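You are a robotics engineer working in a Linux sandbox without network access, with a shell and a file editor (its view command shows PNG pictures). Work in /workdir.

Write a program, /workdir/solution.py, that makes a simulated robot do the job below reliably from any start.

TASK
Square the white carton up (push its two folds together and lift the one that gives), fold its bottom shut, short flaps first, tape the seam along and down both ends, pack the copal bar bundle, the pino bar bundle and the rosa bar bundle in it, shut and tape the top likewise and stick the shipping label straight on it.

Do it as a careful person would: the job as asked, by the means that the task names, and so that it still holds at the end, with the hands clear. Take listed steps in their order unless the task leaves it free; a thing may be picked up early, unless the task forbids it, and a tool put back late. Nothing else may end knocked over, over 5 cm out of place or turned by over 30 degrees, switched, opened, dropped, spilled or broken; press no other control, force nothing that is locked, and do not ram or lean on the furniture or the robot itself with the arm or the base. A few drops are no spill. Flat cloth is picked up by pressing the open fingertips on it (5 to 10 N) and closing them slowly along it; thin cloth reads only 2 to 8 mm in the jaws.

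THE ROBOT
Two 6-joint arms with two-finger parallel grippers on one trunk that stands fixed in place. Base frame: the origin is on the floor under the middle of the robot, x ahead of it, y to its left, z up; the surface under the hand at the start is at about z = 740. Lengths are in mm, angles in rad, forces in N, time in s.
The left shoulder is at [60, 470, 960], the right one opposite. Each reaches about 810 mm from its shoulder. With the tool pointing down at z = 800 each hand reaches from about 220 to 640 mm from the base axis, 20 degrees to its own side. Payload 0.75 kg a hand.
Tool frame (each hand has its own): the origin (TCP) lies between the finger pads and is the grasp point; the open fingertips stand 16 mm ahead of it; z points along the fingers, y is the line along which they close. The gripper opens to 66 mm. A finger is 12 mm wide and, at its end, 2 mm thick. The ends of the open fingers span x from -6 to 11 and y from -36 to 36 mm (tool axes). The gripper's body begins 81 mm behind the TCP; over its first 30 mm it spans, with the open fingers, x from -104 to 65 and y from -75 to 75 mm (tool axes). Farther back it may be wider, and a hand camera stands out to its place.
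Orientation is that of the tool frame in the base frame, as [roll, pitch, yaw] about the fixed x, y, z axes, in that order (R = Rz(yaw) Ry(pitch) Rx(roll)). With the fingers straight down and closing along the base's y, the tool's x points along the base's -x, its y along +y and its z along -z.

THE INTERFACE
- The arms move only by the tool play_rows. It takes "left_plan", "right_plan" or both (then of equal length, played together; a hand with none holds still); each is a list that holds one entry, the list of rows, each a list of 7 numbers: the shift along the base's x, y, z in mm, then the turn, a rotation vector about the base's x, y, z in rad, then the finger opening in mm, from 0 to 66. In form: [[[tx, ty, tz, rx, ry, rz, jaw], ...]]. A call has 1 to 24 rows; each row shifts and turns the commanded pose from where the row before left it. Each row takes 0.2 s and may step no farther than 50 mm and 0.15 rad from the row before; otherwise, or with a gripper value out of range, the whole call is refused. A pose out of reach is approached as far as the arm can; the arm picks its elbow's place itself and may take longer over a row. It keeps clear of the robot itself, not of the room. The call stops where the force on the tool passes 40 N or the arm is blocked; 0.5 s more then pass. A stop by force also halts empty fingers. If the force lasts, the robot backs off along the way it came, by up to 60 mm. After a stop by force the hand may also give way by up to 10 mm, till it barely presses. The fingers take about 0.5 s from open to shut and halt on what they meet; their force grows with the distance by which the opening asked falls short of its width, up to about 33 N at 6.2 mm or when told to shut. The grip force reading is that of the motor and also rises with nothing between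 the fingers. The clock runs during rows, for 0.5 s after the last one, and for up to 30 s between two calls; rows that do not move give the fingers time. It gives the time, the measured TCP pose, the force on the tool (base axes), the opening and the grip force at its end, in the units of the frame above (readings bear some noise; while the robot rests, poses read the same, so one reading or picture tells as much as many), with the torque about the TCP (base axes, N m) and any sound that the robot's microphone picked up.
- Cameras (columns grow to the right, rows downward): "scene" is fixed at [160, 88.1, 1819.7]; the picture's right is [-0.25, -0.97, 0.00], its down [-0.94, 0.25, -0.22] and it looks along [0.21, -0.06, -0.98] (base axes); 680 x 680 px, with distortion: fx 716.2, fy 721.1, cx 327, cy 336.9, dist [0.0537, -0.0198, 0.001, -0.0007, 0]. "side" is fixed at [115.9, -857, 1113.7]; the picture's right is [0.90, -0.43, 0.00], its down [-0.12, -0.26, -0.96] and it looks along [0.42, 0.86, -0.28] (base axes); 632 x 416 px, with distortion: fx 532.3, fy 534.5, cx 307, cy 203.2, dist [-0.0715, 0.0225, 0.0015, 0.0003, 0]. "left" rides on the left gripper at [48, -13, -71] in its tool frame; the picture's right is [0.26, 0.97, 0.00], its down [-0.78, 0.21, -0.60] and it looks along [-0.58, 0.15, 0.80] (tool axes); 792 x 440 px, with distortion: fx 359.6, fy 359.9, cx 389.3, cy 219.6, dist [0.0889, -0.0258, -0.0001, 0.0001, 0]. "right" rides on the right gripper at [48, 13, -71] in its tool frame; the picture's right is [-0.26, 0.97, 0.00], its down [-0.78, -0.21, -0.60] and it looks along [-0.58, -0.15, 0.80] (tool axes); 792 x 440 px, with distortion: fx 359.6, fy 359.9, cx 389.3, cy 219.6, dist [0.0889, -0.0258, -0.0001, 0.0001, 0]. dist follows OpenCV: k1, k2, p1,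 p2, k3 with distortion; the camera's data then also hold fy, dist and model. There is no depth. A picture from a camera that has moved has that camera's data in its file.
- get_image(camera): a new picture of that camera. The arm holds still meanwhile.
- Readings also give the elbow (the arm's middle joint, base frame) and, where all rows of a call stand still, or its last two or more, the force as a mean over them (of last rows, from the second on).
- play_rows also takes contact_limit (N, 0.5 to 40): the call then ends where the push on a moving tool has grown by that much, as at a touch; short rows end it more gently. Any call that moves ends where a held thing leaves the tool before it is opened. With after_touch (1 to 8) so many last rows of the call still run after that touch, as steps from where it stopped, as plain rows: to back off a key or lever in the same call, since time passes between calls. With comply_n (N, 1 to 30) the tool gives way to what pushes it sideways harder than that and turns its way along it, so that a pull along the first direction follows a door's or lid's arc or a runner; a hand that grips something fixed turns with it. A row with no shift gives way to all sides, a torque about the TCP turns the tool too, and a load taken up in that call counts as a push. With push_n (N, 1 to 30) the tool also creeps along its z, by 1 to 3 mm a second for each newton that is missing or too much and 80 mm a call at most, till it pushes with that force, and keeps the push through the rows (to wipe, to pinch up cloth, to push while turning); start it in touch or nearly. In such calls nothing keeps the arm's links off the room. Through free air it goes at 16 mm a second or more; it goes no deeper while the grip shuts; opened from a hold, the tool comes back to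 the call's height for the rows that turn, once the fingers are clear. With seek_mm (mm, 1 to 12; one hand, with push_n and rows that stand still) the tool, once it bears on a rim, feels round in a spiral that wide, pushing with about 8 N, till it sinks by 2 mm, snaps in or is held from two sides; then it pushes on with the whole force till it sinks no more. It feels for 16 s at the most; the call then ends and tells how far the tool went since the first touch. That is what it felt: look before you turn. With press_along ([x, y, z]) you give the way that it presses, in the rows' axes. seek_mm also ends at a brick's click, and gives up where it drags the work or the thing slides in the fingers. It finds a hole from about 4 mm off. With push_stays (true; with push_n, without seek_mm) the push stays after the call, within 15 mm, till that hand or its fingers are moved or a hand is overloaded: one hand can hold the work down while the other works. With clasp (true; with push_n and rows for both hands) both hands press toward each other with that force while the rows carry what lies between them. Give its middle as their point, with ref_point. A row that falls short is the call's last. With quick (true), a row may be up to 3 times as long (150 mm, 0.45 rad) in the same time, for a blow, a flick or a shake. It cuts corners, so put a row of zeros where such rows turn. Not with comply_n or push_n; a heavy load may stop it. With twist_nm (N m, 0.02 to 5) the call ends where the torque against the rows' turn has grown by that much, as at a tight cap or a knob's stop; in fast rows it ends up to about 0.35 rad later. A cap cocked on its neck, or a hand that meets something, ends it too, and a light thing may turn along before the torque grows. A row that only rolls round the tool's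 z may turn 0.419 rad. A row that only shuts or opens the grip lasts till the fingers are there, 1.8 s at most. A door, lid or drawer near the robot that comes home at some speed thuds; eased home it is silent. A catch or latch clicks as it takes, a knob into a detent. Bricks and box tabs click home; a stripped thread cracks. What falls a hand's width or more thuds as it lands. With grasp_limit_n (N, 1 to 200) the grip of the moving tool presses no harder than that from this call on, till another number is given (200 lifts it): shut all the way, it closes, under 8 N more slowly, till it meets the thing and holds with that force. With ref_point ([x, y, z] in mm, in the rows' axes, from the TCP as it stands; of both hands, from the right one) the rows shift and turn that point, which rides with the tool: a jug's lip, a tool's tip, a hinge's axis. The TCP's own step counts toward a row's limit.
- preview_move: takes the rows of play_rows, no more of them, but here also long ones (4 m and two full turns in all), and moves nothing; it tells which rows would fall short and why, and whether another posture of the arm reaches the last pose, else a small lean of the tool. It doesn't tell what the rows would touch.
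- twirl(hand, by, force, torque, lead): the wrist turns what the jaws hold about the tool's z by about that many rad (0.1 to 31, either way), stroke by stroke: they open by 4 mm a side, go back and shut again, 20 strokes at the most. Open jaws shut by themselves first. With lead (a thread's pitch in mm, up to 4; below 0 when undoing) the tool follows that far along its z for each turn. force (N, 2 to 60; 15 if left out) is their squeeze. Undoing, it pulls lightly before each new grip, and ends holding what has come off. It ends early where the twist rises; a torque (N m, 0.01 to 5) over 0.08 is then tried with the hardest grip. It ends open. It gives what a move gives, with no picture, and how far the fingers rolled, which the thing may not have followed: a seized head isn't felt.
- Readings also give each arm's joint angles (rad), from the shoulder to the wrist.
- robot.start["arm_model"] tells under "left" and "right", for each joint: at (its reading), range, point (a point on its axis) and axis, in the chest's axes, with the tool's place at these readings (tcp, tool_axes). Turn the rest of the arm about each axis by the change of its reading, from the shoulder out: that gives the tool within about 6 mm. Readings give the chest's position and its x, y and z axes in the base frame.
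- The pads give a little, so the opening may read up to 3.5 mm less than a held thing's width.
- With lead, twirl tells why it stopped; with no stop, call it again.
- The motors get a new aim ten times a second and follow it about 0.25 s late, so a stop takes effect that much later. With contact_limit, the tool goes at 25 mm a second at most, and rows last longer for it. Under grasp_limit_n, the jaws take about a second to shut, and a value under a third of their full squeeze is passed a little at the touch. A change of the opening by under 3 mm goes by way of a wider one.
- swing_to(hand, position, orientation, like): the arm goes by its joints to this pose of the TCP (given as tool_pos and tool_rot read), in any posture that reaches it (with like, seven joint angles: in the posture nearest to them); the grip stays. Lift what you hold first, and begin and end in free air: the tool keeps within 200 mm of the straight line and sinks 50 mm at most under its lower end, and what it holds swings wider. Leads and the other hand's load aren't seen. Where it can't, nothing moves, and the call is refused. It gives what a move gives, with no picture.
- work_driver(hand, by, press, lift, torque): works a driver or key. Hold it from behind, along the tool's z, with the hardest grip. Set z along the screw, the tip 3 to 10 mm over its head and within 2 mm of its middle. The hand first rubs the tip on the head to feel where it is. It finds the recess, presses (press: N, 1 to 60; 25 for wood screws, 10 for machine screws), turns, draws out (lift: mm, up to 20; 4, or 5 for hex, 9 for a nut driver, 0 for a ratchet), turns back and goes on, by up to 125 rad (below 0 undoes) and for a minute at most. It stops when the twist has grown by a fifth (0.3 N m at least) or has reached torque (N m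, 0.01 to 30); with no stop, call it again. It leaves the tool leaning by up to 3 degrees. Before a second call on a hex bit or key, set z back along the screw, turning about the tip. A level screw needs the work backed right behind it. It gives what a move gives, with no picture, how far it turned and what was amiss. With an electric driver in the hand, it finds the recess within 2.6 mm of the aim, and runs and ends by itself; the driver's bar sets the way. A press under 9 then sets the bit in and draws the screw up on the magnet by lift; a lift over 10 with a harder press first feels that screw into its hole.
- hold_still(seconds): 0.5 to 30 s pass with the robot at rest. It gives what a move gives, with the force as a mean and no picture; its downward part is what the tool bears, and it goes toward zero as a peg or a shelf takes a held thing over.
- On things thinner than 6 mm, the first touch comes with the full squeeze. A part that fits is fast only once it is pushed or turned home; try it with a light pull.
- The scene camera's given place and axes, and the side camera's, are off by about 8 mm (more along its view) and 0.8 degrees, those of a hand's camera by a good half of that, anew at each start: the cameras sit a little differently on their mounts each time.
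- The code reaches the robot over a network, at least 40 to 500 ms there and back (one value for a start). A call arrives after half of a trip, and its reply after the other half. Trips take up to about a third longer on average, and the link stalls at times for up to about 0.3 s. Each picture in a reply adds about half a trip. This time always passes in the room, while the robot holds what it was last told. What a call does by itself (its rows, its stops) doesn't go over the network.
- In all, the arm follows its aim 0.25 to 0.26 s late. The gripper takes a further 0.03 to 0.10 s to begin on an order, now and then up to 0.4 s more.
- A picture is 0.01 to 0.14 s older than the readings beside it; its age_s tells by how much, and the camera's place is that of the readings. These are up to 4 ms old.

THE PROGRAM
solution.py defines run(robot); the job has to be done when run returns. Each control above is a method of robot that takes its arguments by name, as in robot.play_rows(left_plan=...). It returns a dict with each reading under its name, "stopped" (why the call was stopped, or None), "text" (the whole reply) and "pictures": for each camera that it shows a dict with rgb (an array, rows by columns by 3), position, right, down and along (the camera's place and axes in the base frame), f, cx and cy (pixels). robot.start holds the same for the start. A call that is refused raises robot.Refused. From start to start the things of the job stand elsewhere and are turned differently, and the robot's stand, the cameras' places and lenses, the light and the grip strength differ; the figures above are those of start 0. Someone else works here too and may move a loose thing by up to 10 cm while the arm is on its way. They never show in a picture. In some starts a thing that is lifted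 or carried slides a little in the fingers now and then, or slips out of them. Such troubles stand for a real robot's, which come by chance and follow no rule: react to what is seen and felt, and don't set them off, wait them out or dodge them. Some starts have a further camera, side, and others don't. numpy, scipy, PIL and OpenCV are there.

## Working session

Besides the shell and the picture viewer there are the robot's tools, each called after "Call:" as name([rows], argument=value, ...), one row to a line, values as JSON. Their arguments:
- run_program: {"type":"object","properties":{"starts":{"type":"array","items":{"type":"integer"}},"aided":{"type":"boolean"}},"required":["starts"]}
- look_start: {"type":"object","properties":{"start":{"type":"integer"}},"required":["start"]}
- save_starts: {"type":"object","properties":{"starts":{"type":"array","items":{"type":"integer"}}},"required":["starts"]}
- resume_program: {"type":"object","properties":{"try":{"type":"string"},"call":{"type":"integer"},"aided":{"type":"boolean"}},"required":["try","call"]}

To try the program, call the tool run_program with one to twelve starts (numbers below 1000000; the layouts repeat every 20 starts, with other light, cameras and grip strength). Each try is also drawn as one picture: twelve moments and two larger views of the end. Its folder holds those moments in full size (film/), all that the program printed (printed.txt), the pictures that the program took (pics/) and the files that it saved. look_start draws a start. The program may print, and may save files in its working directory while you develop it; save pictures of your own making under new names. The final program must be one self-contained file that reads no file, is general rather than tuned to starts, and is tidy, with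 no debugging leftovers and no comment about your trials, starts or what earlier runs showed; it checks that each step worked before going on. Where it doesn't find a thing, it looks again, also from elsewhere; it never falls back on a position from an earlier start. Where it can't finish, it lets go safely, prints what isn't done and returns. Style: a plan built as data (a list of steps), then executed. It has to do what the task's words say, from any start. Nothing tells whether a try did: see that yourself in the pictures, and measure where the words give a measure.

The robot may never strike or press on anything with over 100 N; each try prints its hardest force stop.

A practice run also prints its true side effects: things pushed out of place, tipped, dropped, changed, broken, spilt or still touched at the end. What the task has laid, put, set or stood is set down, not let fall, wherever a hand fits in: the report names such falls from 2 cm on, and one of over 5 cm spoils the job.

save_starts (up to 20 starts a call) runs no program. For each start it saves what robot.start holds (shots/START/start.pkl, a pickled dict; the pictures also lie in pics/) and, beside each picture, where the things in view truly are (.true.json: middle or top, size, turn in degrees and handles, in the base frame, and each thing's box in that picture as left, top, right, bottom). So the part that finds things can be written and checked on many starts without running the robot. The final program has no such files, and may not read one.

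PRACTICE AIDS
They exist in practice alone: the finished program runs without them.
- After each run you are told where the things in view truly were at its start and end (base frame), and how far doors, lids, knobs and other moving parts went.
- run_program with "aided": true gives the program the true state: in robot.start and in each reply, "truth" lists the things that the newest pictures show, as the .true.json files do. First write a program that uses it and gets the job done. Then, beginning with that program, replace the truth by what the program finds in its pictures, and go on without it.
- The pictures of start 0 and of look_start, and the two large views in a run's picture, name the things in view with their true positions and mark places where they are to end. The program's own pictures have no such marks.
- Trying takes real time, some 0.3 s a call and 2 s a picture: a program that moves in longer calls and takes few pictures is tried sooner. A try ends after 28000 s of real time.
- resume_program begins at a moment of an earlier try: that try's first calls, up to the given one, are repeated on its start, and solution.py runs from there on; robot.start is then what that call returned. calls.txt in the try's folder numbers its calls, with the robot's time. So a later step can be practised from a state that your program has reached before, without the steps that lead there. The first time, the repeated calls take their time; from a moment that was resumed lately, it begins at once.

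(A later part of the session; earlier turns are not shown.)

```bash
cd /workdir/dev; cat aid.py harness.py dry.py mk.py o ed.py
```

```text
def true_flat(g):
    c=g.robot.truth['white carton']; u=heading(c['yaw']); return vec(*c['centre'][:2],TABLE),u,np.cross(Z,u)
def true_box(g):
    """centre, long axis, tube axis (to the top) from the freshest truth"""
    T=g.robot.truth; n=max(t['n'] for k,t in T.items() if 'wall' in k or 'flap' in k); F={k:t for k,t in T.items() if t['n']==n}; M={}
    for s,(a,b) in dict(left=(-106.8,0),right=(106.8,0),front=(0,-66.8),back=(0,66.8)).items():
        k=s+' wall' if s!='front' else 'white carton'
        if k in F: M[(a,0,b)]=F[k]['centre']
        for e,sg in(('top',1),('bottom',-1)):
            if f'{s} {e} flap' in F: M[(a,sg*(44 if a else 48),b)]=F[f'{s} {e} flap']['pivot']
    if max((T[k] for k in('left wall','right wall') if k in T),key=lambda t:t['n'])['now']<60: return true_flat(g)
    m,p=vec(list(M)),vec(list(M.values())); Q=Rotation.align_vectors(p-p.mean(0),m-m.mean(0))[0].as_matrix()
    return p.mean(0)-Q@m.mean(0),Q[:,0],Q[:,1]
def true_stand(g):
    c,u,k=true_box(g); u=unit(u*[1,1,0]); u=u*np.sign(u@vec(1,-1,0)); return vec(c[0],c[1],TABLE),u,np.cross(Z,u)
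def leaning(toward,tilt,x):
    return frame(toward*sin(tilt)-Z*cos(tilt),x)
def x_roll(g,c1,y1):
    R=g.right; o,u,v=true_flat(g); y0=yaw_of(u); phi=35
    def at(t,back=0,lift=0,**k):
        a=90*t; u=heading(y0+(y1-180-y0)*t); B=turn(u,-a)@frame(Z,u); c=o+(c1-o)*t+Z*(68.6*cos(a)+113*sin(a)+lift)
        Q=B@frame(vec(0,sin(phi),-cos(phi)),-Y); return Way(tip=c+B@vec(106.8,-86,-4)-back*Q[:,2],R=Q,**k)
    w=at(0,75,jaw=36)
    g.travel({g.left:Way(*parked(g.left)),R:Way(tip=w.tip+Z*70,R=w.R,jaw=36)})
    g.go({R:[w,at(0),stay(),stay(3,jaw=0)]},speed=90)
    g.go({R:[at(t,lift=1+4*t) for t in np.arange(1,11)/10]+[stay()]},speed=150); g.carton(R)
    g.go({R:[stay(3,jaw=30),at(1,60,15),Way(by=Z*50)]}); g.carton()
def x_short(g,H):
    L,R=g.arms; o,u,n=true_stand(g)
    Q={L:leaning(u,25,Z),R:leaning(-u,5,-n)}; D={L:-u,R:u}
    def F(a,th,r,f=0,up=0):
        d=D[a]; m=d*cos(th)+Z*sin(th)
        return Way(tip=o+d*106.8+Z*(H-4+up)+d*up*.4*(a is L)+r*(Z*cos(th)-d*sin(th))+(2*m+Q[a][:,0]*6*np.clip((th-60)/20,-1,1) if a is L else 4*m),R=Q[a],jaw=0,push=-m*f)
    g.travel({a:F(a,-18,50,0,70) for a in g.arms})
    g.go({a:[F(a,-18,50)] for a in g.arms})
    g.go({a:[F(a,t,48,min(4,t/10)) for t in(0,20,40,60,75,90)] for a in g.arms},speed=70); g.carton(L,R)
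    g.go({a:[F(a,t,42,5) for t in(105,120,138)]+[stay()] for a in g.arms},speed=70); g.carton(L,R)
    g.go({a:[F(a,t,42,5) for t in(155,)]+[stay()] for a in g.arms},speed=40); g.carton(L,R)
    g.call('hold_still',seconds=10); g.look('side')
    g.go({a:[F(a,115,45,2),F(a,90,45),F(a,90,45,0,110)] for a in g.arms}); g.carton()
def x_long(g,H,s=-20,t0=-18):
    L,R=g.arms; o,u,n=true_stand(g); h=heading(yaw_of(u)-35)
    def FL(th,roll,f=0,up=0):
        Q=turn(h,-roll)@leaning(h,35,-Z); m=n*cos(th)+Z*sin(th)
        return Way(tip=o+u*s+n*66.8+Z*(H+up)+44*(Z*cos(th)-n*sin(th))+6*m-Q[:,1]*28,R=Q,jaw=54,push=-m*f)
    def FR(th,f=0,up=0):
        m=-n*cos(th)+Z*sin(th)
        return Way(tip=o+u*s-n*66.8+Z*(H+up)+44*(Z*cos(th)+n*sin(th))+6*m,R=leaning(turn(Z,30)@n,35,Z),jaw=0,push=-m*f)
    out=lambda w,d:Way(tip=w.tip+d*(t0<-30),R=w.R,jaw=w.jaw)
    g.travel({L:out(FL(t0,22,0,85),n*30),R:out(FR(t0,0,85),-n*30)})
    g.go({L:[out(FL(t0,22),n*30),FL(t0,22),FL(t0/2,22)],R:[out(FR(t0),-n*30),FR(t0),FR(t0/2)]})
    for ts in((0,20,40),(60,75,90,90)):
        g.go({L:[FL(t,22,min(7,t/6)) for t in ts],R:[FR(t,min(7,t/6)) for t in ts]},speed=60); g.carton(L,R)
    g.go({L:[FL(90,5,7),FL(90,0,16),stay()]},speed=80); g.carton(L,R)
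    g.go({R:[Way(by=Z*20-n*20),Way(by=Z*70-n*70)]}); g.carton(L)
def x_place(g,H,o2,y2):
    R=g.right; o,u,v=true_stand(g)
    grip=lambda o,u,h:dict(tip=o-np.cross(Z,u)*66.8+Z*(H+h),R=frame(-Z,-u))
    g.travel({R:Way(**grip(o,u,125),jaw=40)})
    g.go({R:[Way(**grip(o,u,-10)),stay(4,jaw=0)]},speed=120); g.carton(R); u2=heading(y2)
    g.go({R:[Way(by=Z*8),Way(**grip(o2,u2,-2)),Way(**grip(o2,u2,-10),rows=3),stay(3,jaw=30)]},speed=100); g.carton(R)
    g.go({R:[Way(by=Z*110)]})
ROLLER=vec(235,-34.5,0)
GRIP_P,GRIP_R=vec(27,0,-16),leaning(X,53,Z)
def gun_way(P,T,lean,**k):
    G=frame(np.cross(Z,T),-Z*cos(lean)-T*sin(lean)); return Way(P+G@(GRIP_P-ROLLER),G@GRIP_R,**k)
def gun_say(g,tag=''):
    R=g.right; t=g.robot.truth.get('red tape gun'); p,Q=R.pose; G=Q@GRIP_R.T; o=p-G@GRIP_P
    log(tag,'gun',[I((vec(x)-o)@G) for x in(t['handles'][0],t['centre'])] if t['n']==g.robot.n else 'unseen','w',R.width)
def x_gun(g,job):
    R=g.right; g.travel({R:Way(vec(380,-470,1000),DOWN,50)}); g.look('right'); t=g.robot.truth['red tape gun']; G=frame(Z,heading(t['yaw'])); p=vec(t["handles"][0])+G@vec(40,0,-6)
    Q=max((frame(-Z,heading(t['yaw']+d)) for d in(0,-3,3,-6,6,-9,9)),key=lambda Q:min(2,R.slack(p,Q),R.slack(p+Z*200+Q[:,0]*90,Q))); gx=Q[:,0]
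    job.gun=p,Q
    g.travel({R:Way(p+Z*110,Q)}); g.go({R:[Way(p+Z*15),Way(p,rows=3),stay()]}); g.thing('red tape gun')
    g.go({R:[stay(6,jaw=0)]},grasp_limit_n=13); R.carried=3.5,GRIP_R.T@(vec(105,15,0)-GRIP_P)
    g.go({R:[Way(p+200*(Z*sin(a)+gx*(1-cos(a))*.7)) for a in(15,30,45,60)]+[Way(by=Z*30),stay(2)]},speed=100); gun_say(g)
    g.go({R:[stay(3),Way(p+Z*290)]},grasp_limit_n=200); gun_say(g)
def gun_fix(g):
    global GRIP_P,GRIP_R
    R=g.right; t=g.robot.truth['red tape gun']; assert t['n']==g.robot.n; p,Q=R.pose; h,c=[(vec(x)-p)@Q for x in(t['handles'][0],t['centre'])]
    d=c-h; psi=np.degrees(np.arctan2(d[2],d[0])); GRIP_R=leaning(X,psi,Z); GRIP_P=vec(94.3,16,0)-GRIP_R@c; log('grip',GRIP_P,round(psi))
def x_ungun(g,job):
    R=g.right; p,Q=job.gun; gx=Q[:,0]; p=p-gx*8
    g.travel({R:Way(p+Z*260+gx*80,Q)})
    g.go({R:[Way(p+205*(Z*sin(a)+gx*(1-cos(a)))+Z*a*.5) for a in(55,45,35,25,15,7,0)]+[stay()]},speed=80); g.thing('red tape gun'); g.carton(R); R.carried=0,Z
    g.go({R:[stay(4,jaw=50),Way(by=Z*120)]}); g.thing('red tape gun')
def peek(g,a,p,target,rolls=range(-180,180,20)):
    Q=max((gaze(a,p,target,r) for r in rolls),key=lambda Q:min(40,a.slack(p,Q))-10*abs(a.ik(p,Q)[5])); g.travel({a:Way(p,Q,66)}); g.call('hold_still',seconds=.5); return g.look(a.name)
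class Stroke:
    def __init__(s,g,o,T,H): s.g,s.o,s.T,s.H=g,o,T,H; s.last=vec(-150,30,5,0,0)
    def W(s,x,h,lean,ft=0,fz=0,**k): return gun_way(s.o+s.T*x+Z*(s.H+h),s.T,lean,push=s.T*ft+Z*fz,**k)
    def __call__(s,*ks,speed=40,say=True):
        ws=[]; g=s.g; R=g.right
        for k in ks:
            k=np.r_[k,0,0][:5]; d=k-s.last; m=int(max(norm(d[:2])/(.2*speed),abs(d[2])/5,norm(d[3:])/2))+1
            ws+=[s.W(*x) for x in np.linspace(s.last,k,m+1)[1:]]; s.last=k
        g.go({R:ws+[stay()]},speed=240); p,Q=R.pose; G=Q@GRIP_R.T; P=p+G@(ROLLER-GRIP_P)-s.o; B=vec(s.T,np.cross(s.T,Z),Z)
        t=g.robot.truth['red tape gun']; h,c=vec(t['handles'][0]),vec(t['centre']); d=unit(c-h); e=unit(np.cross(G[:,2],d)); P2=h+d*225.9-e*73.3-s.o
        cut='snap' in str(g.reply.get('heard'))
        if say or cut: log(f'#{g.robot.n} {I(k)} roller{I(B@P-[0,0,s.H])} true{I(B@P2-[0,0,s.H])} w{R.width} F{I(B@R.force)} box{I(B@(true_stand(g)[0]-s.o))[:2]}')
        return cut
def x_label_pick(g,tilt=25):
    L=g.left; t=g.robot.truth['shipping label']; c=vec(t['centre']); h=heading(t['yaw']+90); P=c-h*31
    Q=max((leaning(h,90-tilt,np.cross(Z,h)*s) for s in(1,-1)),key=lambda Q:-abs(L.ik(P,Q)[5]))
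    g.travel({L:Way(tip=P-h*35+Z*80,R=Q,jaw=26)}); g.go({L:[Way(tip=P-h*30),Way(tip=P,rows=4),stay()]}); g.look('left')
    g.go({L:[stay(4,jaw=0)]}); g.say('shut',arms=[L]); g.thing('shipping label'); g.look('left')
    g.go({L:[Way(by=Z*15-h*5)]},speed=30); g.say('up',arms=[L]); g.thing('shipping label'); g.look('side')
    g.go({L:[Way(by=Z*40-h*30)]},speed=40); g.say('up',arms=[L]); g.thing('shipping label'); g.look('side'); g.look('left'); return h,Q
_choose=choose; _room=room; WHY=None
def room(ways,blocks=(),touched=(),enough=-np.inf):
    if WHY is not None:
        names=[a.name[0]+k for a in ways for k in('.reach','.jump')]+[f'{a.name[0]}.{k}' for a in ways for k in['stand']+[f'b{I(b.p)}' for b in blocks]+['bench']+[f'b{I(b.p)}' for b in touched]]+['arms']
        for k,m in zip(names,margins(ways,blocks,touched)):
            i=np.unravel_index(m.argmin(),m.shape); x=''
            if 'reach' in k:
                a=[a for a in ways if a.name[0]==k[0]][0]; st=(*a.goal,a.jaw,NO_PUSH)
                for w in ways[a][:i[0]+1]: st=w.after(*st)
                q=a.ik(*st[:2])-a.offsets; j=np.minimum(q-JOINT_MIN,JOINT_MAX-q); x=f'q{j.argmin()+1}={q[j.argmin()]:.1f}' if abs(300*j.min()-m.min())<.01 else ''
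            WHY.append((m.min(),f'{k}{[int(j) for j in i]}{x}'))
    return _room(ways,blocks,touched,enough)
def choose(what,margin,options,wanted=10):
    global WHY
    if what=='move the hands':
        o=_choose(what,lambda o,e:margin(o,e-1000)+1000,options,wanted+1000); m=margin(o,0)
        if m<8: log('   travel',[getattr(x,'name',x) for x in o],round(m),traceback.extract_stack()[-3].line[:60])
        if m<-3 and not os.getcwd().startswith('/tmp/dry'): raise Trouble('there is no room to '+what)
        return o
    t=time.time(); o=_choose(what,lambda o,e:margin(o,e-1000)+1000,options,wanted+1000); WHY=[]; m=margin(o,-np.inf); why=min(WHY)[1]; WHY=None
    log('  ',what,[getattr(x,'name',None) or np.round(x).astype(int).tolist() for x in o],f'm{m:.0f}',why,f'{time.time()-t:.0f}s' if time.time()-t>1 else '')
    if m<-3 and not os.getcwd().startswith('/tmp/dry'): raise Trouble('there is no room to '+what)
    return o
def x_tape(g,job,H):
    L,R=g.arms; x_gun(g,job); o,u,n=true_stand(g); T=-u; do=Stroke(g,o,T,H)
    g.travel({R:do.W(-150,30,5)}); g.go({R:[stay(2)],L:[Way(push=-Z*22)]}); gun_fix(g)
    do((-134,-42,-25),speed=100,say=False); do((-108,-42,-25,7),(-108,-10,-25,7,3),(-106,8,-25,6,3),(-103,16,-24,4,2),(-96,16,-22,3,0),(-92,11,-20,2,-6),speed=30)
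    do((-50,11,-12,3,-6)); assert R.width<22.6
    P=o+n*54+T*20+Z*(H+5); Q=leaning(heading(yaw_of(u)-60),48,-Z)
    g.go({L:[Way(by=Z*25),Way(tip=P+Z*25,R=Q,jaw=0),Way(tip=P+Z*2),Way(tip=P,push=-Z*20,rows=2)]},speed=90)
    do((20,11,-12,2,-6),(90,11,30,2,-6),speed=50)
    do((112,10,45,2,-4),(122,6,50,1,-4),(125,0,52,0,-2),speed=25); do((113,-2,54,-7),speed=25); do((113,-34,54,-7,-2),speed=25)
    if not do((114,-40,35,-4),(116,-40,22,-4)): do((150,-40,20),(185,60,5),speed=80)
    do((160,-30,10),(170,50,5),speed=100,say=False); x_ungun(g,job)
def x_spread(g,H=98):
    L,R=g.arms; o,u,n=true_stand(g)
    def build(a,opt):
        t,w,r=opt; d=n*a.side; Q=leaning(turn(Z,w)@-d,t,-Z)@turn(Z,r)
        def F(th,f=0,up=0,gap=6):
            m=d*cos(th)-Z*sin(th); return Way(tip=o+d*66.8+Z*(H+up)+48*(Z*cos(th)+d*sin(th))-gap*m,R=Q,jaw=0,push=m*f)
        return [F(0,0,70,26),F(0,0,0,26),F(0,0,0,14),F(20,4,0,9)]+[F(t,7) for t in(40,55,70,85,98)]+[F(80,3),F(60,0,0,15),F(60,0,90,15)]
    W={a:build(a,choose('spread',lambda o,e:room({a:build(a,o)},(),(),e),mixes((30,40,48),(0,25,-25,50,75),(180,90,-90) if a is R else(0,90,-90)))) for a in g.arms}; log('both',room(W))
    g.travel({a:W[a][0] for a in W}); g.go({a:W[a][1:9]+[stay(8)] for a in W},speed=80); g.carton(L,R); g.go({a:W[a][9:] for a in W}); g.carton()
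def x_pack(g,name,side,to=None):
    L,R=g.arms; o,u,n=true_stand(g); t=g.robot.truth[name+' bar bundle']; c=vec(t['centre']); b=heading(t['yaw']+90)
    if to: o,u,n=vec(*to[:2],TABLE),heading(to[2]),heading(to[2]+90)
    others=g.blocks(name+' bar bundle')
    walls=[Block(o+u*s*106.8+Z*80,frame(Z,u),(2,66,80)) for s in(1,-1)]+[Block(o+n*s*66.8+Z*49,frame(Z,u),(106,2,49)) for s in(1,-1)]
    def build(opt):
        lean,off,sg=opt; Q=leaning(X,lean,-X); p=vec(off,0,1); A=frame(Z,b*sg); B=turn(u,13*side)@frame(Z,u); P=o+n*41*side+Z*(21+3*abs(side))
        return [Way(tip=c+A@p+Z*100,R=A@Q,jaw=50),Way(tip=c+A@p),Way(tip=c+A@p+Z*195,jaw=34)],[Way(tip=o+n*22*side+B@p+Z*205,R=B@Q,jaw=34),Way(tip=P+B@p+Z*25-n*side*2),Way(tip=P+B@p)]
    A,B=build(opt:=choose('pack',lambda o,e:min(room({L:build(o)[0]},others,(),e),room({L:build(o)[1]},(),walls,e)),mixes((10,20,28),(0,20,-20),(1,-1)),3))
    for w in A[2:]+B: w.jaw=None
    g.travel({L:A[0]}); g.go({L:[A[1],stay(2),stay(4,jaw=0)]},speed=100); g.go({L:A[2:]}); g.carton(L,tag=L.width); g.call('hold_still',seconds=.5); g.look('left')
    if to: x_shift(g,R,vec(101,0,140),Y,to,lift=0); g.travel({R:Way(*parked(R))}); o,u,n=true_stand(g); B=build(opt)[1]; B[0].jaw=None
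    L.cargo=np.c_[(c+np.outer(np.linspace(-75,75,6),b)-A[1].tip)@A[0].R+Z*TIP,[20]*6]; g.travel({L:B[0]}); L.cargo=L.cargo[:0]; g.go({L:B[1:]+[stay()]},speed=100); g.carton(L); g.look('left')
    g.go({L:[stay(4,jaw=38),Way(by=-L.goal[1][:,2]*25),B[0]]},speed=100); t=g.robot.truth[name+' bar bundle']; log(name,I((vec(t['centre'])-o)@frame(Z,u)),t['yaw']+90-yaw_of(u),t['tilt'])
def assume(*a): pass
def x_flip(g,ends):
    L,R=g.arms; c0,u0,n=true_stand(g); y0=yaw_of(u0); C=vec(list(itertools.product((-108,108),(-50,113),(-68.6,68.6))))
    leaf=Block(vec(637,-126,740),frame(Z,heading(4)),(96,210,20)),Block(vec(637,-126,740),frame(Z,heading(4)),(65,210,130)),Block(vec(637,-126,740),frame(Z,heading(4)),(30,210,265)),Block(vec(475,-481,740),frame(Z,heading(-12)),(153,62,58))
    def build(o):
        (x1,y1,w1),e,side=o; w1=y0+w1
        def at(t,back=0,lift=0,dip=0,**k):
            u=heading(y0+(w1-y0)*t); B=turn(u,-90+180*side*t)@frame(Z,u); c=c0+(vec(x1,y1,0)-c0)*t; c[2]=TABLE-(C@B[2]).min()+lift
            Q0=frame(vec(-cos(e-dip),sin(e-dip),0),Y)
            return Way(tip=c+B@(vec(86+back,93,66.8*side)),R=B@Q0,**k)
        return [at(0,50,80,jaw=26),at(0,45),at(0,25),at(0,push=-u0*4)]+[at(t,lift=2+4*t,dip=np.clip(t-.8,0,1)*75) for t in np.arange(1,21)/20]+[at(1,dip=15),at(1,35,10,15,jaw=26),at(1,45,70,35)]
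    W=build(choose('flip',lambda o,e:room({R:build(o)},leaf,(),e),mixes(ends,(26,32),(-1,1))))
    P=c0+Z*168; Q=leaning(heading(-70),35,-Z)
    g.travel({L:Way(tip=P+Z*30,R=Q,jaw=0),R:W[0]}); g.go({L:[Way(tip=P+Z*2),Way(tip=P-Z*2,push=-Z*20,rows=3)],R:W[1:2]})
    g.go({R:W[2:4]+[stay(),stay(3,jaw=0)]},speed=30); g.carton(L,R); g.look('right')
    g.go({L:[Way(by=Z*30),Way(by=Z*80+Y*160)]})
    for i,j in((4,25),): g.go({R:W[i:j]}); g.carton(R)
    return [stay(3,jaw=16),Way(by=Z*30+u0*8),Way(by=Z*70+u0*10,R=W[-1].R)]
def x_try(g,lo,ro,f,h,to=None):
    L,R=g.arms; o,u,n=true_stand(g)
    def at(a,gap,f=0,up=0,o=o,u=u):
        tilt,sg,jaw=lo if a is L else ro; d=u*a.side; Q=leaning(d,tilt,Z*sg)
        return Way(tip=o+Z*(h+up)-d*(108.6+gap)-Q[:,0]*(11 if sg>0 else -6),R=Q,jaw=jaw,push=d*f)
    g.travel({a:at(a,35,0,85) for a in g.arms}); g.go({a:[at(a,10)] for a in g.arms}); g.go({a:[at(a,0,f),stay()] for a in g.arms},speed=15)
    g.go({a:[at(a,0,f,15),stay()] for a in g.arms},speed=25); c,uu,k=true_box(g); g.carton(L,R,tag=f'{lo}{ro} pitch{uu[2]*np.sign(uu@u)*57:.0f} d{(R.tip-L.tip)@u:.0f}')
    k=dict(o=vec(*to[:2],TABLE),u=heading(to[2])) if to else {}
    g.go({a:[at(a,0,f,0,**k),at(a,12,**k),at(a,45,0,100,**k)] for a in g.arms},speed=80)
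def x_shift(g,a,pt,x,to,first=None,lift=6):
    o,u,n=true_stand(g)
    def build(opt):
        t,sg=opt
        def at(o,u,h=0,**k):
            B=frame(Z,u); Q=B@leaning(x,t,x*sg); return Way(tip=o+B@pt+Z*h,R=Q,**k)
        o2,u2=vec(*to[:2],TABLE),heading(to[2])
        return [at(o,u,60,jaw=36),at(o,u),at(o,u,lift),at(o2,u2,lift),at(o2,u2,rows=2),stay(3,jaw=30),Way(by=Z*50)]
    W=build(choose('shift',lambda o,e:room({a:build(o)},(),(),e),mixes((0,20,-20,35,-35),(1,-1))))
    g.travel({a:W[0]}); g.go({a:[W[1],stay(),stay(3,jaw=0)]},speed=80)
    if first: g.go(first,speed=80); g.carton()
    g.go({a:W[2:]},speed=100); g.carton()
def x_label_put(g,side,H=100):
    L,R=g.arms; o,u,n=true_stand(g); top=o+n*33*side+Z*H; sg=np.sign(L.goal[1][2,1])
    Q=max((leaning(u,65,n*s) for s in(1,-1)),key=lambda Q:Q[2,1]*sg); arc=lambda a,h=0:Way(tip=top+u*(45-76*cos(a))+Z*(76*sin(a)+h),R=Q)
    def say(tag):
        t=g.robot.truth['shipping label']; log('#',g.robot.n,tag,I((vec(t['centre'])-top)@frame(Z,u)),round(wrap(t['yaw']+90-yaw_of(u),180)),t['tilt'],t['foot_top_z'],t['n']==g.robot.n)
    QR=leaning(-u,12,-Z); press=lambda s,h,f=0:Way(tip=top+u*s+Z*h,R=QR,jaw=30,push=-Z*f)
    g.go({L:[Way(by=Z*70)]}); g.travel({L:arc(36,55),R:press(110,70)}); g.go({L:[arc(36,8),stay(2)]}); say('over'); g.look('left')
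    g.go({L:[arc(a) for a in(34,25,15,5)]+[stay()]},speed=30); say('laid'); g.look('right')
    g.go({R:[press(25,25),press(25,2),press(25,-1,10),stay(2)]},speed=80); say('pressed')
    g.go({L:[Way(by=Z*4,jaw=8),stay(2),Way(by=-u*30+Z*4),Way(by=-u*30+Z*30)]},speed=30); say('left'); g.look('left')
    g.go({L:[Way(by=Z*80+Y*100)]})
    g.go({R:[w for s in(0,-20,-38,38) for w in(Way(by=Z*12),press(s,10),press(s,-1,10),stay(2))]+[Way(by=Z*120)]},speed=80); say('done'); g.look('right'); g.look('scene')
def true_things(g):
    T=g.robot.truth; g.things={}
    for k,t in T.items():
        if k in('label feeder','red tape gun') or 'bundle' in k:
            if t['foot_top_z'][0]<742 and not(k=='red tape gun' and g.right.carried[0]): g.things[k]=Block(t['centre'],frame(Z,heading(t['yaw'])),vec(t['size'])/2)
    c,u,k=true_box(g)
    if c[2]>760:
        f=lambda s,e:T.get(f'{s} {e} flap',{}).get('now',0)
        g.things['carton']=Carton(c,vec(u,k,np.cross(u,k)).T,90,[[f('front',e),f('left',e)]*2 for e in('bottom','top')])
# ================================================================ DEV HARNESS
import os, pickle, time, builtins, glob, traceback
np.set_printoptions(suppress=True,precision=1,linewidth=220)
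T0=time.time()
def log(*a):
    if os.getcwd().startswith('/workdir/runs'):
        with open('out.txt','a') as f: builtins.print(*a,file=f)
    else: builtins.print(*a)
I=lambda v:np.round(v).astype(int)
AIDED=True
SHIFT=vec(10.5,-4,0)
class Spy:
    def __init__(s,robot): s.r=robot; s.start=robot.start; s.Refused=robot.Refused; s.n=0; s.truth={}; s.time=s.start.get('time',0); s.note(s.start)
    def note(s,r):
        s.time=r.get('time',s.time)
        for t in r.get('truth',[]): s.truth[t['name'].replace('white carton ','')]=dict(t,n=s.n,**{k:(vec(t[k])+SHIFT).tolist() for k in('centre','handles','pivot','top') if k in t})
    def __getattr__(s,k):
        def f(**a):
            r=getattr(s.r,k)(**a); s.n+=1; s.note(r); return r
        return f
class DevRig(Rig):
    verbose=False
    def call(s,control,**a):
        r=Rig.call(s,control,**a); s.reply=r
        if r.get('heard'): log('   heard',r['heard'])
        ext={k:v for k,v in r.items() if not k.startswith(('heard','left_','right_','chest','text','time','truth','pictures','stopped in','stops so')) and v and 'joints allow' not in k}
        if ext or s.verbose: s.say(control[:5],ext or '')
        with open('log.pkl','ab') as f: pickle.dump(dict(n=s.robot.n,time=r['time'],control=control,args=a,truth=dict(s.robot.truth),arms={x.name:dict(vars(x),trim=x.trim.copy(),torque=r[x.name+'_ft_torque']) for x in s.arms}),f)
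        return r
    def blocks(s,*but):
        if AIDED: true_things(s)
        return Rig.blocks(s,*but)
    def look(s,c):
        v=Rig.look(s,c)
        with open('views.pkl','ab') as f: pickle.dump(dict(n=s.robot.n,name=c,p=v.p,R=v.R,K=v.K,dist=v.dist,truth=dict(s.robot.truth),arms={x.name:dict(vars(x)) for x in s.arms}),f)
        return v
    def say(s,tag,*x,arms=None):
        log(f"#{s.robot.n} {s.robot.time:.0f}s {tag}",*[f"| {a.name[0]} {I(a.tip)} e{I(a.pose[0]-a.goal[0])} r{I(np.degrees(rotvec(a.pose[1]@a.goal[1].T)))} F{I(a.force)} w{a.width:.0f}" for a in arms or s.arms],*x)
    def thing(s,n):
        t=s.robot.truth.get(n)
        if t: log('   ',n,{k:t[k] for k in ('centre','yaw','tilt','foot_top_z','handles') if k in t},'' if t['n']==s.robot.n else 'OLD')
    def carton(s,*arms,tag=''):
        T=s.robot.truth; n=s.robot.n; o=f'#{n} {tag}'
        for a in arms: o+=f" {a.name[0]}{I(a.tip)} e{I(a.pose[0]-a.goal[0])} F{I(a.force)}"
        if 'white carton' not in T: return log(o)
        f=lambda e:' '.join(str(int(T[k+' '+e+' flap']['now'])) if T.get(k+' '+e+' flap',{}).get('n')==n else '-' for k in('left','right','front','back'))
        c,u,k=true_box(s); w=max((T[k] for k in('left wall','right wall') if k in T),key=lambda t:t['n'])['now']
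        log(o,f"box{I(c)} y{yaw_of(u):.0f} k{np.degrees(np.arcsin(np.clip(k[2],-1,1))):.0f} wall {w:.0f} bot({f('bottom')}) top({f('top')})"); return w
def freeze(o):
    if isinstance(o,Arm): return ('ARM',o.name)
    if isinstance(o,View): return None
    if type(o).__name__ in globals() and hasattr(o,'__dict__') and not isinstance(o,np.ndarray): return ('OBJ',type(o).__name__,{k:freeze(v) for k,v in vars(o).items() if k!='rig'})
    if type(o) is dict: return {k:freeze(v) for k,v in o.items()}
    if type(o) is list: return [freeze(v) for v in o]
    return o
def thaw(o,rig):
    if type(o) is tuple and len(o)>1 and isinstance(o[0],str):
        if o[0]=='ARM': return getattr(rig,o[1])
        if o[0]=='OBJ':
            c=globals()[o[1]]; x=c.__new__(c); x.__dict__.update(thaw(o[2],rig)); return x
    if type(o) is dict: return {k:thaw(v,rig) for k,v in o.items()}
    if type(o) is list: return [thaw(v,rig) for v in o]
    return o
def mark(job,name):
    rig=job.rig; sp=rig.robot
    pickle.dump(dict(n=sp.n,truth=sp.truth,arms=[vars(a) for a in rig.arms],rig=dict(fixed_cameras=rig.fixed_cameras,camera_errors=rig.camera_errors),job=freeze(job)),open(f'mark_{name}.pkl','wb'))
    log(f'== {name} call {sp.n} t={sp.time:.0f} real={time.time()-T0:.0f}')
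def dev_job(robot):
    sp=Spy(robot)
    if not RESUME: return Job(DevRig(sp))
    m=pickle.load(open(RESUME,'rb')); rig=DevRig.__new__(DevRig); rig.robot=sp; rig.left,rig.right=rig.arms=Arm('left',1),Arm('right',-1)
    for a,d in zip(rig.arms,m['arms']): a.__dict__.update(d)
    rig.unsure=set(); rig.things={}; rig.__dict__.update(m['rig']); sp.n=m['n']; sp.truth=m['truth']; job=Job(rig); job.__dict__.update(thaw(m['job'],rig).__dict__); return job
if 'Job' not in globals():
    class Job:
        def __init__(s,rig): s.rig=rig
def run(robot):
    job=dev_job(robot)
    try: experiment(job,job.rig,job.rig.left,job.rig.right)
    except Exception as e: log('EXC',repr(e),[f'{f.name}:{f.line[:70]}' for f in traceback.extract_tb(e.__traceback__)[1:] if f.name not in('go','play')]); job.rig.say('FAIL'); job.rig.carton(); mark(job,'fail')
def readlog(run,name='log.pkl'):
    out=[]
    with open(glob.glob(f'/workdir/runs/{run}*/{name}')[0] if '_' not in run else f'/workdir/runs/{run}/{name}','rb') as f:
        while True:
            try: out.append(pickle.load(f))
            except EOFError: return out
# dry.py [START]: kinematic dry run of solution.py
import sys,os; sys.path.insert(0,'/workdir'); sys.path.insert(0,'/workdir/dev')
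import solution as S, cam, numpy as np
os.makedirs('/tmp/dry',exist_ok=True); os.chdir('/tmp/dry'); os.system('rm -f *.pkl')
class Fake:
    class Refused(Exception): pass
    def __init__(s,a=0):
        s.start=cam.start(int(a)); s.start['truth']=list(cam.truth(int(a)).values()); s.r={k:v for k,v in s.start.items() if k not in('truth','arm_model')}; s.r['stopped']=None
    def out(s,t):
        for a in JOB.rig.arms:
            p,R=a.fk(a.ik(*a.goal)-a.offsets); s.r[a.name+'_tool_pos']=p; s.r[a.name+'_tool_rot']=S.Rotation.from_matrix(R).as_euler('xyz'); s.r[a.name+'_gripper_width']=a.jaw
        s.r['time']+=t; return dict(s.r)
    def play_rows(s,**k): return s.out(len((k.get('left_plan') or k['right_plan'])[0])*.2+.8)
    def swing_to(s,**k): return s.out(3)
    def hold_still(s,seconds): return s.out(seconds+.3)
    def get_image(s,camera): return {'pictures':{camera:s.start['pictures'].get(camera,s.start['pictures']['scene'])}}
S.gun_fix=lambda g:None; S.fit_errors=lambda v,a:({},0); S.DevRig.carton=S.DevRig.thing=lambda *a,**k:90
if '-v' not in sys.argv: S.DevRig.say=lambda *a,**k:None
import traceback
def play(s,paths,**k):
    for arm,path in paths.items():
        sl=[arm.slack(p,R) for p,R,*_ in path]; i=np.argmin(sl)
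        if sl[i]<5: print('SLACK',round(sl[i]),arm.name,path[i][0],np.round(arm.ik(*path[i][:2]),2).tolist(),[f.line[:90] for f in traceback.extract_stack() if f.name not in('go','travel','play','settle')][-1])
    old=S.Arm.slack; S.Arm.slack=lambda *a:1; S.Rig.play(s,paths,**k); S.Arm.slack=old
S.DevRig.play=play
if os.environ.get('ST'):
    x,y,a=map(float,os.environ['ST'].split(',')); S.true_stand=lambda g:(S.vec(x,y,740),S.heading(a),S.heading(a+90))
def setbox(x,y,a,r):
    u=S.heading(a); S.true_box=lambda g:(S.vec(x,y,800),u,S.turn(u,r)@S.heading(a+90)); S.true_stand=lambda g:(S.vec(x,y,740),u,S.heading(a+90))
S.assume=setbox
JOB=S.dev_job(Fake(*[a for a in sys.argv[1:] if a!='-v'])); S.experiment(JOB,JOB.rig,JOB.rig.left,JOB.rig.right); print('time',round(JOB.rig.robot.time))
#!/usr/bin/env python3
# mk.py exp.py [RUN mark]  -> builds solution.py (and dev/lib.py)
import sys,glob,pickle,py_compile,os,time
os.chdir('/workdir/dev'); a=sys.argv[1:]; R=None
src=''.join(open(f).read() for f in sorted(glob.glob('src/*.py')))
if len(a)>1:
    R=glob.glob(f'/workdir/runs/{a[1]}{"" if "_" in a[1] else "*"}/mark_{a[2]}.pkl')[0]; print('resume',R.split('/')[3],'call',pickle.load(open(R,'rb'))['n'])
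lib=src+f'RESUME={R!r}\n'+open('harness.py').read()+open('aid.py').read()
open('lib.py','w').write(lib)
if a: open('../solution.py','w').write(lib+open(a[0]).read()); py_compile.compile('../solution.py',doraise=True)
print(time.strftime('%d %H:%M'))
#!/bin/bash
date +%H:%M; for f in /workdir/runs/$1*/out.txt; do echo "--- $(basename $(dirname $f))"; sed 's/  */ /g; s/\[ /[/g; s/None/-/g; s/, /,/g; s/play_ //' $f | cut -c1-${2:-220}; done
def ed(f,*pairs):
    f=f if '/' in f or f.endswith('.py') else __import__('glob').glob(f'/workdir/dev/src/{f}*')[0]; s=open(f).read()
    for a,b in zip(pairs[::2],pairs[1::2]):
        if '...' in a and a not in s:
            x,y=a.split('...',1) if a.count('...')==1 else a.split('…'); i=s.index(x); j=s.index(y,i+len(x)); s=s[:i]+b+s[j+len(y):]
        else:
            assert s.count(a)==1,(s.count(a),a); s=s.replace(a,b)
    open(f,'w').write(s)
```

```bash
cd /workdir/dev; cat pt.py t1.py t2.py sv.py show.py; ls old old/v1; cat old/v1/e23.py old/v1/e21.py old/v1/e50.py old/v1/e51.py old/v1/e58.py
```

```text
# perception test helpers (old-format runs)
import glob,pickle,os,time,sys
exec(''.join(open(f).read() for f in sorted(glob.glob('/workdir/dev/src/*.py'))))
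from PIL import Image
from cam import grid
np.set_printoptions(suppress=True,precision=1,linewidth=220); I=lambda v:np.round(v).astype(int)
def readlog(f):
    out=[]
    with open(f,'rb') as f:
        while True:
            try: out.append(pickle.load(f))
            except EOFError: return out
def mkarm(d):
    a=Arm(d['name'],d['side']); a.__dict__.update(d); return a
def oldviews(run,cal=None):
    d=glob.glob(f'/workdir/runs/{run}*')[0]; rec=readlog(d+'/views.pkl'); fs=sorted(glob.glob(d+'/pics/*.png'),key=lambda f:int(os.path.basename(f).split('_')[0]))[-len(rec):]; V=[]
    m=None if cal else pickle.load(open(d+'/mark_cal.pkl','rb'))
    for r,f in zip(rec,fs):
        v=View.__new__(View); v.__dict__.update(r); v.rgb=np.array(Image.open(f).convert('RGB')); v.file=f; A={k:mkarm(a) for k,a in r['arms'].items()}; v.arm=A.get(v.name); v.postures={a:(a.read,a.width) for a in A.values()}; v.A=A
        if m and v.n<=m['n']:
            v.mount=v.p,v.R
            if v.arm: p,R=v.arm.pose; v.mount=R.T@(v.p-p),R.T@v.R; v.read=v.arm.read
            for a,b in zip(A.values(),m['arms']): a.offsets=b['offsets']
            v.correct(m['rig']['camera_errors'][v.name])
        V.append(v)
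    for v in V: v.develop(white_of([w for w in (cal or V)[:14] if w.name==v.name]))
    return V
def draw(v,things,others=(),k=1):
    im=v.rgb.copy(); m=np.isfinite(v.arm_depth).repeat(8,0).repeat(8,1)[:im.shape[0],:im.shape[1]]; im[m]=im[m]*.7+[0,0,70]; im=cv2.resize(im,None,fx=k,fy=k,interpolation=cv2.INTER_CUBIC)
    for t in things:
        parts=t.blocks(); i,l,o,s,e,px=outline_profiles(parts,v,others,0); ok=(e*(np.abs(s)<1.5+px[:,None])).max(1)>.2
        for (x,y),g in zip(I((v.project(on_parts(parts,i,l))+.5)*k-.5),ok): cv2.circle(im,(int(x),int(y)),1,(0,200,0) if g else (255,0,0),-1)
    return im
def out(ims,cols): grid(ims,cols,'/workdir/v/a.jpg')
def crop(v,im,P,r,k):
    x,y=I(v.project(P)*k); r*=k; return np.pad(im,((r,r),(r,r),(0,0)))[max(y,0):max(y,0)+2*r,max(x,0):max(x,0)+2*r]
def true_carton(T):
    n=max(t['n'] for k,t in T.items() if 'wall' in k or 'flap' in k); F={k:t for k,t in T.items() if t['n']==n}; M={}; c=Carton()
    c.opened=max((T[k] for k in('left wall','right wall') if k in T),key=lambda t:t['n'])['now']
    c.flaps=vec([[T.get(f'{s} {e} flap',{}).get('now',0) for s in('front','right','back','left')] for e in('bottom','top')])
    names=['white carton','right wall','back wall','left wall']+[f'{s} {e} flap' for e in('bottom','top') for s in('front','right','back','left')]
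    m,p=map(vec,zip(*[(b.p,F[k]['centre']) for k,b in zip(names,c.parts) if k in F])); c.R=Rotation.align_vectors(p-p.mean(0),m-m.mean(0))[0].as_matrix(); c.p=p.mean(0)-c.R@m.mean(0); return c
from pt import *
def f(s):
    V=oldviews(f'05{8+s//30}_start{s}'); TT=V[-1].truth; V=V[:16]; T={}; o=f'{s}'; t0=time.time()
    if s%2: V=[v for v in V if v.name!='side']
    for k,th,name,dy in (('gun',Gun(),'red tape gun',0),('feeder',Feeder(),'label feeder',90),('carton',Carton(),'white carton',0),('leaflet',Leaflet(),'leaflet',90),*((n,Bundle(n),n+' bar bundle',90) for n in('copal','pino','rosa'))):
        O=[b for x in T.values() for b in x.blocks()]; a,sc=spot(th,V,O); b=fit(a,V,O,(10,10,1.5,0,0,4)); T[k]=b; t=TT.get(name)
        if t: o+=f" |{k[0]} {I((b.p-(t['handles'][0] if k=='gun' else t['centre']))[:2])}{wrap(b.yaw-t['yaw']-dy,180):.0f} {sc*10:.0f}/{10*support(b,V,O):.0f}"
    e=evidence(V,BENCH_GRID,'bench',O)>0; xs,ys=BENCH_GRID[:,0,0],BENCH_GRID[0,:,1]
    return o+f' z{T["carton"].p[2]-808.6:.1f} front {xs[np.argmax(e.sum(1)>60)]:.0f} left {ys[e.sum(0)>40].max():.0f} {time.time()-t0:.0f}s'
from multiprocessing import Pool
cv2.setNumThreads(1)
for o in Pool(2).map(f,(20,21,25,28,29,33,35,36)): print(o.replace('  ',' ').replace('[ ','['))
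from pt import *
np.set_printoptions(precision=2)
def f(s):
    V=oldviews(f'05{8+s//30}_start{s}'); T=V[-1].truth; V=V[:16]; o=f'{s}'; G=BENCH_GRID[50:160:2,90:280:2].reshape(-1,3)
    for cam in('scene','left','right'):
        W=[v for v in V[:14] if v.name==cam]; w=white_of(W); px=[]
        for v in W: r,c=v.pixels(G[v.shows(G)]).astype(int); px.append(v.rgb[r,c]+1.)
        px=np.concatenate(px); k=np.argsort(px[:,0]/px[:,2]); b=np.median(px[k[int(.65*len(k)):int(.9*len(k))]],0)/w; o+=f' {I(w).max()} {I(100*vec(b[0],b[1]/b[0],b[2]/b[0]))}'
    t=T['white carton']; c=fit(Carton().placed(*t['centre'][:2],t['yaw']),V,[],(10,10,5,0,0,4)); z=[c.p[2]-808.6]
    t=T['shipping label']; z+=[fit(Label(vec(t['centre']),level(t['yaw']+90)),V,[],(10,10,5,0,0,4)).p[2]-815]
    t=T['red tape gun']; z+=[fit(Gun().placed(*t['handles'][0][:2],t['yaw']),V,[],(10,10,5,0,0,4)).p[2]-767]
    t=T['pino bar bundle']; z+=[fit(Bundle('pino').placed(*t['centre'][:2],t['yaw']+90),V,[],(10,10,5,0,0,4)).p[2]-740]
    t=T.get('leaflet')
    if t: z+=[fit(Leaflet().placed(*t['centre'][:2],t['yaw']+90),V,[],(10,10,5,0,0,4)).p[2]-740]
    if s in(20,25,28,33,36):
        P=BENCH_GRID[27:30,150:230:3].reshape(-1,3); c=V[12].colours(P); o+=f' floor {np.percentile(np.c_[c[:,0],c[:,1:]/c[:,:1]],(30,85),axis=0).ravel()}'
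    return o+f' z {np.round(z,1)}'
from multiprocessing import Pool
cv2.setNumThreads(1)
for o in Pool(2).map(f,range(20,40)): print(o.replace('  ',' ').replace('[ ','['))
from loc import *
def allviews(run):
    V,m=calviews(run); return V+[v for v in views(run) if v.n>m['n']],m
def top(v,z=740,s=2,x=(100,860),y=(-760,620)):
    return plane(v,vec(0,0,z),-Y,X,(-y[1],-y[0]),x,s)
import sys
from cam import *
# show.py run cols scale [filters...]
run=glob.glob(f'/workdir/runs/{sys.argv[1]}*')[0]; cols=int(sys.argv[2]); sc=float(sys.argv[3]); flt=sys.argv[4:]
fs=[f for f in sorted(glob.glob(run+'/pics/*.png')) if '/000_' not in f and (not flt or any(x in f.split('/')[-1] for x in flt))]
if flt and flt[0]=='film': fs=sorted(glob.glob(run+'/film/*.png'))
ims=[]
for f in fs:
    im=cv2.resize(np.array(Image.open(f).convert('RGB')),None,fx=sc,fy=sc,interpolation=cv2.INTER_AREA if sc<1 else cv2.INTER_CUBIC)
    im=(255*(im/255.)**0.8).astype(np.uint8)
    cv2.putText(im,f.split('/')[-1][:-4],(4,16),0,0.5,(255,255,0),1); ims.append(im)
grid(ims,cols,'/workdir/v/a.jpg'); print(len(ims))
old:
ba.py
ba2.py
e1.py
e10.py
e11.py
e12.py
e13.py
e14.py
e2.py
e3.py
e4.py
e5.py
e6.py
e7.py
e8.py
e9.py
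mk.sh
t1.py
t2.py
t3.py
t4.py
t5.py
t6.py
t7.py
t8.py
v1
xlib.py

old/v1:
aid.py
dry.py
e20.py
e21.py
e23.py
e27.py
e28.py
e30.py
e31.py
e32.py
e33.py
e35.py
e37.py
e38.py
e39.py
e40.py
e41.py
e42.py
e43.py
e44.py
e45.py
e46.py
e47.py
e48.py
e49.py
e50.py
e51.py
e57.py
e58.py
harness.py
lib.py
src
def experiment(job,g,L,R):
    o,u,v=true_flat(g); o=o-v*15
    QL,QR=leaning(u,33,-v),leaning(-u,25,-v); A=o-u*107; C=o+u*237
    g.travel({L:Way(tip=A-u*7+Z*90,R=QL,jaw=0),R:Way(tip=C+u*7+Z*90,R=QR,jaw=0)})
    g.go({L:[Way(tip=A-u*7+Z*16),Way(by=-Z*12,rows=3)],R:[Way(tip=C+u*7+Z*16),Way(by=-Z*12)]})
    A[2],C[2]=g.feel_down([L,R]); g.carton(L,R); C[2]+=5.5
    g.go({L:[Way(tip=A-u*7+Z*.7),Way(tip=A+u*2+Z*.7),stay()],R:[Way(tip=C+u*7),Way(tip=C-u*2)]},speed=15); g.carton(L,R)
    g.go({L:[Way(tip=A,push=u*24-Z*5,rows=5)],R:[Way(tip=C,push=-u*24)]},speed=25); g.carton(L,R)
    arc=lambda a,fu,fz:Way(tip=C+u*130*(cos(a)-1)+Z*130*(sin(a)-sin(2)),push=-u*fu-Z*fz)
    g.go({R:[arc(10,24,-2),stay()]},speed=25); g.carton(R)
    g.go({R:[arc(20,14,-2),arc(32,10,-2)],L:[Way(push=u*14-Z*5),Way(push=u*10-Z*5)]},speed=40); assert g.carton(L,R)>15
    g.go({R:[arc(45,9,0),arc(60,8,2),arc(72,7,6),arc(84,5,14)],L:[Way(push=u*f-Z*4) for f in(9,8,6,2)]},speed=50); g.carton(R)
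    g.go({L:[Way(by=Z*35-u*12),Way(by=Z*130-u*110)]}); g.carton(R)
    g.go({R:[arc(98,3,14),arc(110,1,13),arc(122,0,12),arc(134,0,11),stay()]},speed=50); g.carton(R)
    g.call('hold_still',seconds=8)
    g.go({R:[arc(120,0,8),arc(105,0,5),arc(97,0,0),Way(by=u*8+Z*25)]},speed=60); assert g.carton()>80; mark(job,'square')
    o,u,v=true_flat(g); P=o-v*18+Z*108
    QL,QR=leaning(u,72,-Z),leaning(-u,80,-Z)
    g.travel({L:Way(tip=P-u*135+Z*70,R=QL,jaw=0),R:Way(tip=P+u*135+Z*70,R=QR,jaw=36)})
    g.go({L:[Way(tip=P-u*122)],R:[Way(tip=P+u*122)]})
    def both(P,a,f=7):
        return Way(tip=P-u*110,push=u*f),Way(tip=P+u*110,R=turn(u,-a)@leaning(-u,90-10*cos(a),-Z),push=-u*f)
    def run2(ws,**k): g.go(dict(zip((L,R),zip(*ws))),**k); g.carton(L,R)
    run2([both(P,0,0),both(P,0),both(P,0)],speed=30)
    run2([both(P+Z*25,0),both(P+Z*55,15)],speed=60)
    run2([both(P+Z*h+v*a*0.65,a) for h,a in((75,30),(85,45),(80,60),(65,75),(40,90))],speed=90)
    P=P+v*58.5+Z*23
    run2([both(P,90),both(P,90,0)],speed=30)
    g.go({L:[Way(by=-u*20),Way(by=Z*130-u*80)],R:[Way(by=u*20),Way(by=Z*160+u*30)]}); g.carton(); assert true_box(g)[2][2]<-0.9; mark(job,'stand')
    g.look('scene'); o,u,v=true_stand(g); log(o,u)
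    grip=lambda o,u,h:dict(tip=o-np.cross(Z,u)*66.8+Z*h,R=frame(-Z,-u))
    g.travel({R:Way(**grip(o,u,290),jaw=36)})
    g.go({R:[Way(**grip(o,u,146)),stay(3,jaw=0)]},speed=120); g.carton(R)
    o2,u2=vec(365,-170,TABLE),heading(-22)
    g.go({R:[Way(by=Z*12),Way(**grip(o2,u2,158)),Way(**grip(o2,u2,146),rows=3),stay(3,jaw=30)]},speed=100); g.carton(R)
    g.go({R:[Way(by=Z*110)]}); g.look('scene'); o,u,v=true_stand(g); log(o,u); mark(job,'placed')
    for d in (u,-u):
        H=o+d*106.8+Z*157; Q=frame(-Z,-v); F=lambda s,h:Way(tip=H-d*s+Z*h,R=Q,jaw=0)
        g.go({R:[F(-20,95),F(-13,58)]})
        for s,h in((8,40),(30,18),(38,3),(38,60),(38,3),(28,-22),(36,3),(36,70)):
            g.go({R:[F(s,h),stay()]},speed=45); g.carton(R)
    g.look('scene'); g.carton(); mark(job,'short')
def experiment(job,g,L,R):
    for a,P,z in ((R,vec(440,-370,TABLE),-Z*cos(25)+X*sin(25)),(L,vec(420,330,TABLE),-Z*cos(35)-Y*sin(35)),(L,vec(225,20,TABLE),-Z*cos(25)-X*sin(25))):
        Q=frame(z,-X)
        g.travel({a:Way(tip=P+Z*130,R=Q,jaw=0)}); g.go({a:[Way(tip=P+Z*12)]})
        for h in np.arange(5,-8,-1.5):
            g.go({a:[Way(tip=P+Z*h)]},speed=15)
            if a.force[2]>12: break
        g.verbose=True; r=unit((P-a.shoulder)*[1,1,0]); t=np.cross(Z,r)
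        for d in (-Z,-Z+t*5,-Z+t*10,-Z-t*5,-Z-t*10,-Z,-Z+r*2,-Z-r*2,-Z*2.5,Z*10):
            try: g.go({a:[Way(tip=P+Z*h+d),Way()]},speed=30)
            except Trouble: pass
        g.verbose=False; g.go({a:[Way(by=Z*130)]})
    g.travel({L:Way(vec(350,200,950),DOWN)})
    o,u,v=true_flat(g); g.carton(); P=o+u*65+Z*12
    g.travel({R:Way(tip=P+Z*100,R=frame(-Z,-v),jaw=66)}); g.go({R:[Way(tip=P+Z*10)]}); g.verbose=True
    g.go({R:[Way(tip=P-Z*5),Way()]},speed=30); g.carton()
    g.go({R:[Way(tip=P-Z*5+[-40,-20,0],R=turn(Z,-20)@frame(-Z,-v)),Way()]},speed=60); g.carton()
    g.go({R:[Way(tip=P-Z*5+[-20,-30,0],R=turn(Z,-2)@frame(-Z,-v)),Way()]},speed=60); g.carton()
    g.go({R:[Way(by=Z*80)]}); g.carton(); mark(job,'flat')
def experiment(job,g,L,R):
    g.go({L:[Way(by=Z*70)],R:[Way(by=Z*90)]}); assume(375,-140,-37,-90)
    x_try(g,(33,-1,0),(43,1,50),10,106,(342,-105,-66)); assume(342,-105,-66,-90)
    off=x_flip(g,[(342,-105,w) for w in(0,-15,15,-30)]); assume(345,-103,-79,90)
    x_shift(g,L,vec(-60,-66.8,145),X,(345,-90,-62),{R:off}); assume(345,-90,-62,90); mark(job,'up')
    x_spread(g); g.travel({R:Way(*parked(R))}); mark(job,'spread')
    for name,side in(('copal',-1),('pino',1),('rosa',0)): x_pack(g,name,side)
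    g.carton(); g.look('left'); g.travel({L:Way(vec(330,200,1000),DOWN)}); mark(job,'packed')
    x_shift(g,R,vec(103,0,140),Y,(385,-145,-44),lift=0); assume(385,-145,-44,90)
    x_short(g,98); mark(job,'short2'); x_long(g,98,t0=-65); mark(job,'long2'); x_tape(g,job,100); g.go({L:[Way(by=Z*30),Way(by=Z*60+Y*100)]}); mark(job,'taped')
    g.travel({L:Way(vec(330,200,950),DOWN)}); x_label_pick(g); x_label_put(g,1)
def experiment(job,g,L,R):
    assume(345,-90,-62,90)
    x_spread(g); mark(job,'spread')
    x_shift(g,R,vec(101,0,140),Y,(365,-170,-62),lift=0); assume(365,-170,-62,90); x_pack(g,'copal',-1,(347,-100,-62)); assume(347,-100,-62,90)
    for name,side in(('pino',1),('rosa',0)):
        try: x_pack(g,name,side)
        except Trouble: L.cargo=L.cargo[:0]; g.call('hold_still',seconds=1); x_pack(g,name,side)
    g.carton(); g.look('left'); g.travel({L:Way(vec(330,200,1000),DOWN)}); mark(job,'packed')
    x_shift(g,R,vec(101,0,140),Y,(385,-145,-44),lift=0); assume(385,-145,-44,90)
    x_short(g,98); mark(job,'short2'); x_long(g,98,t0=-65); mark(job,'long2'); x_tape(g,job,100); g.go({L:[Way(by=Z*30),Way(by=Z*60+Y*100)]}); mark(job,'taped')
    g.travel({L:Way(vec(330,200,950),DOWN)}); x_label_pick(g); x_label_put(g,1)
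def experiment(job,g,L,R):
    global SHIFT
    SHIFT=vec(0,0,0); g.robot.truth={}; g.robot.note(g.robot.start)
    calibrate(job); mark(job,'cal'); g.look('left'); g.look('right')
    g.travel({L:Way(vec(300,170,1040),DOWN,66),R:Way(vec(300,-220,1040),DOWN,66)}); g.call('hold_still',seconds=.5); g.look('left'); g.look('right')
    mark(job,'end')
```

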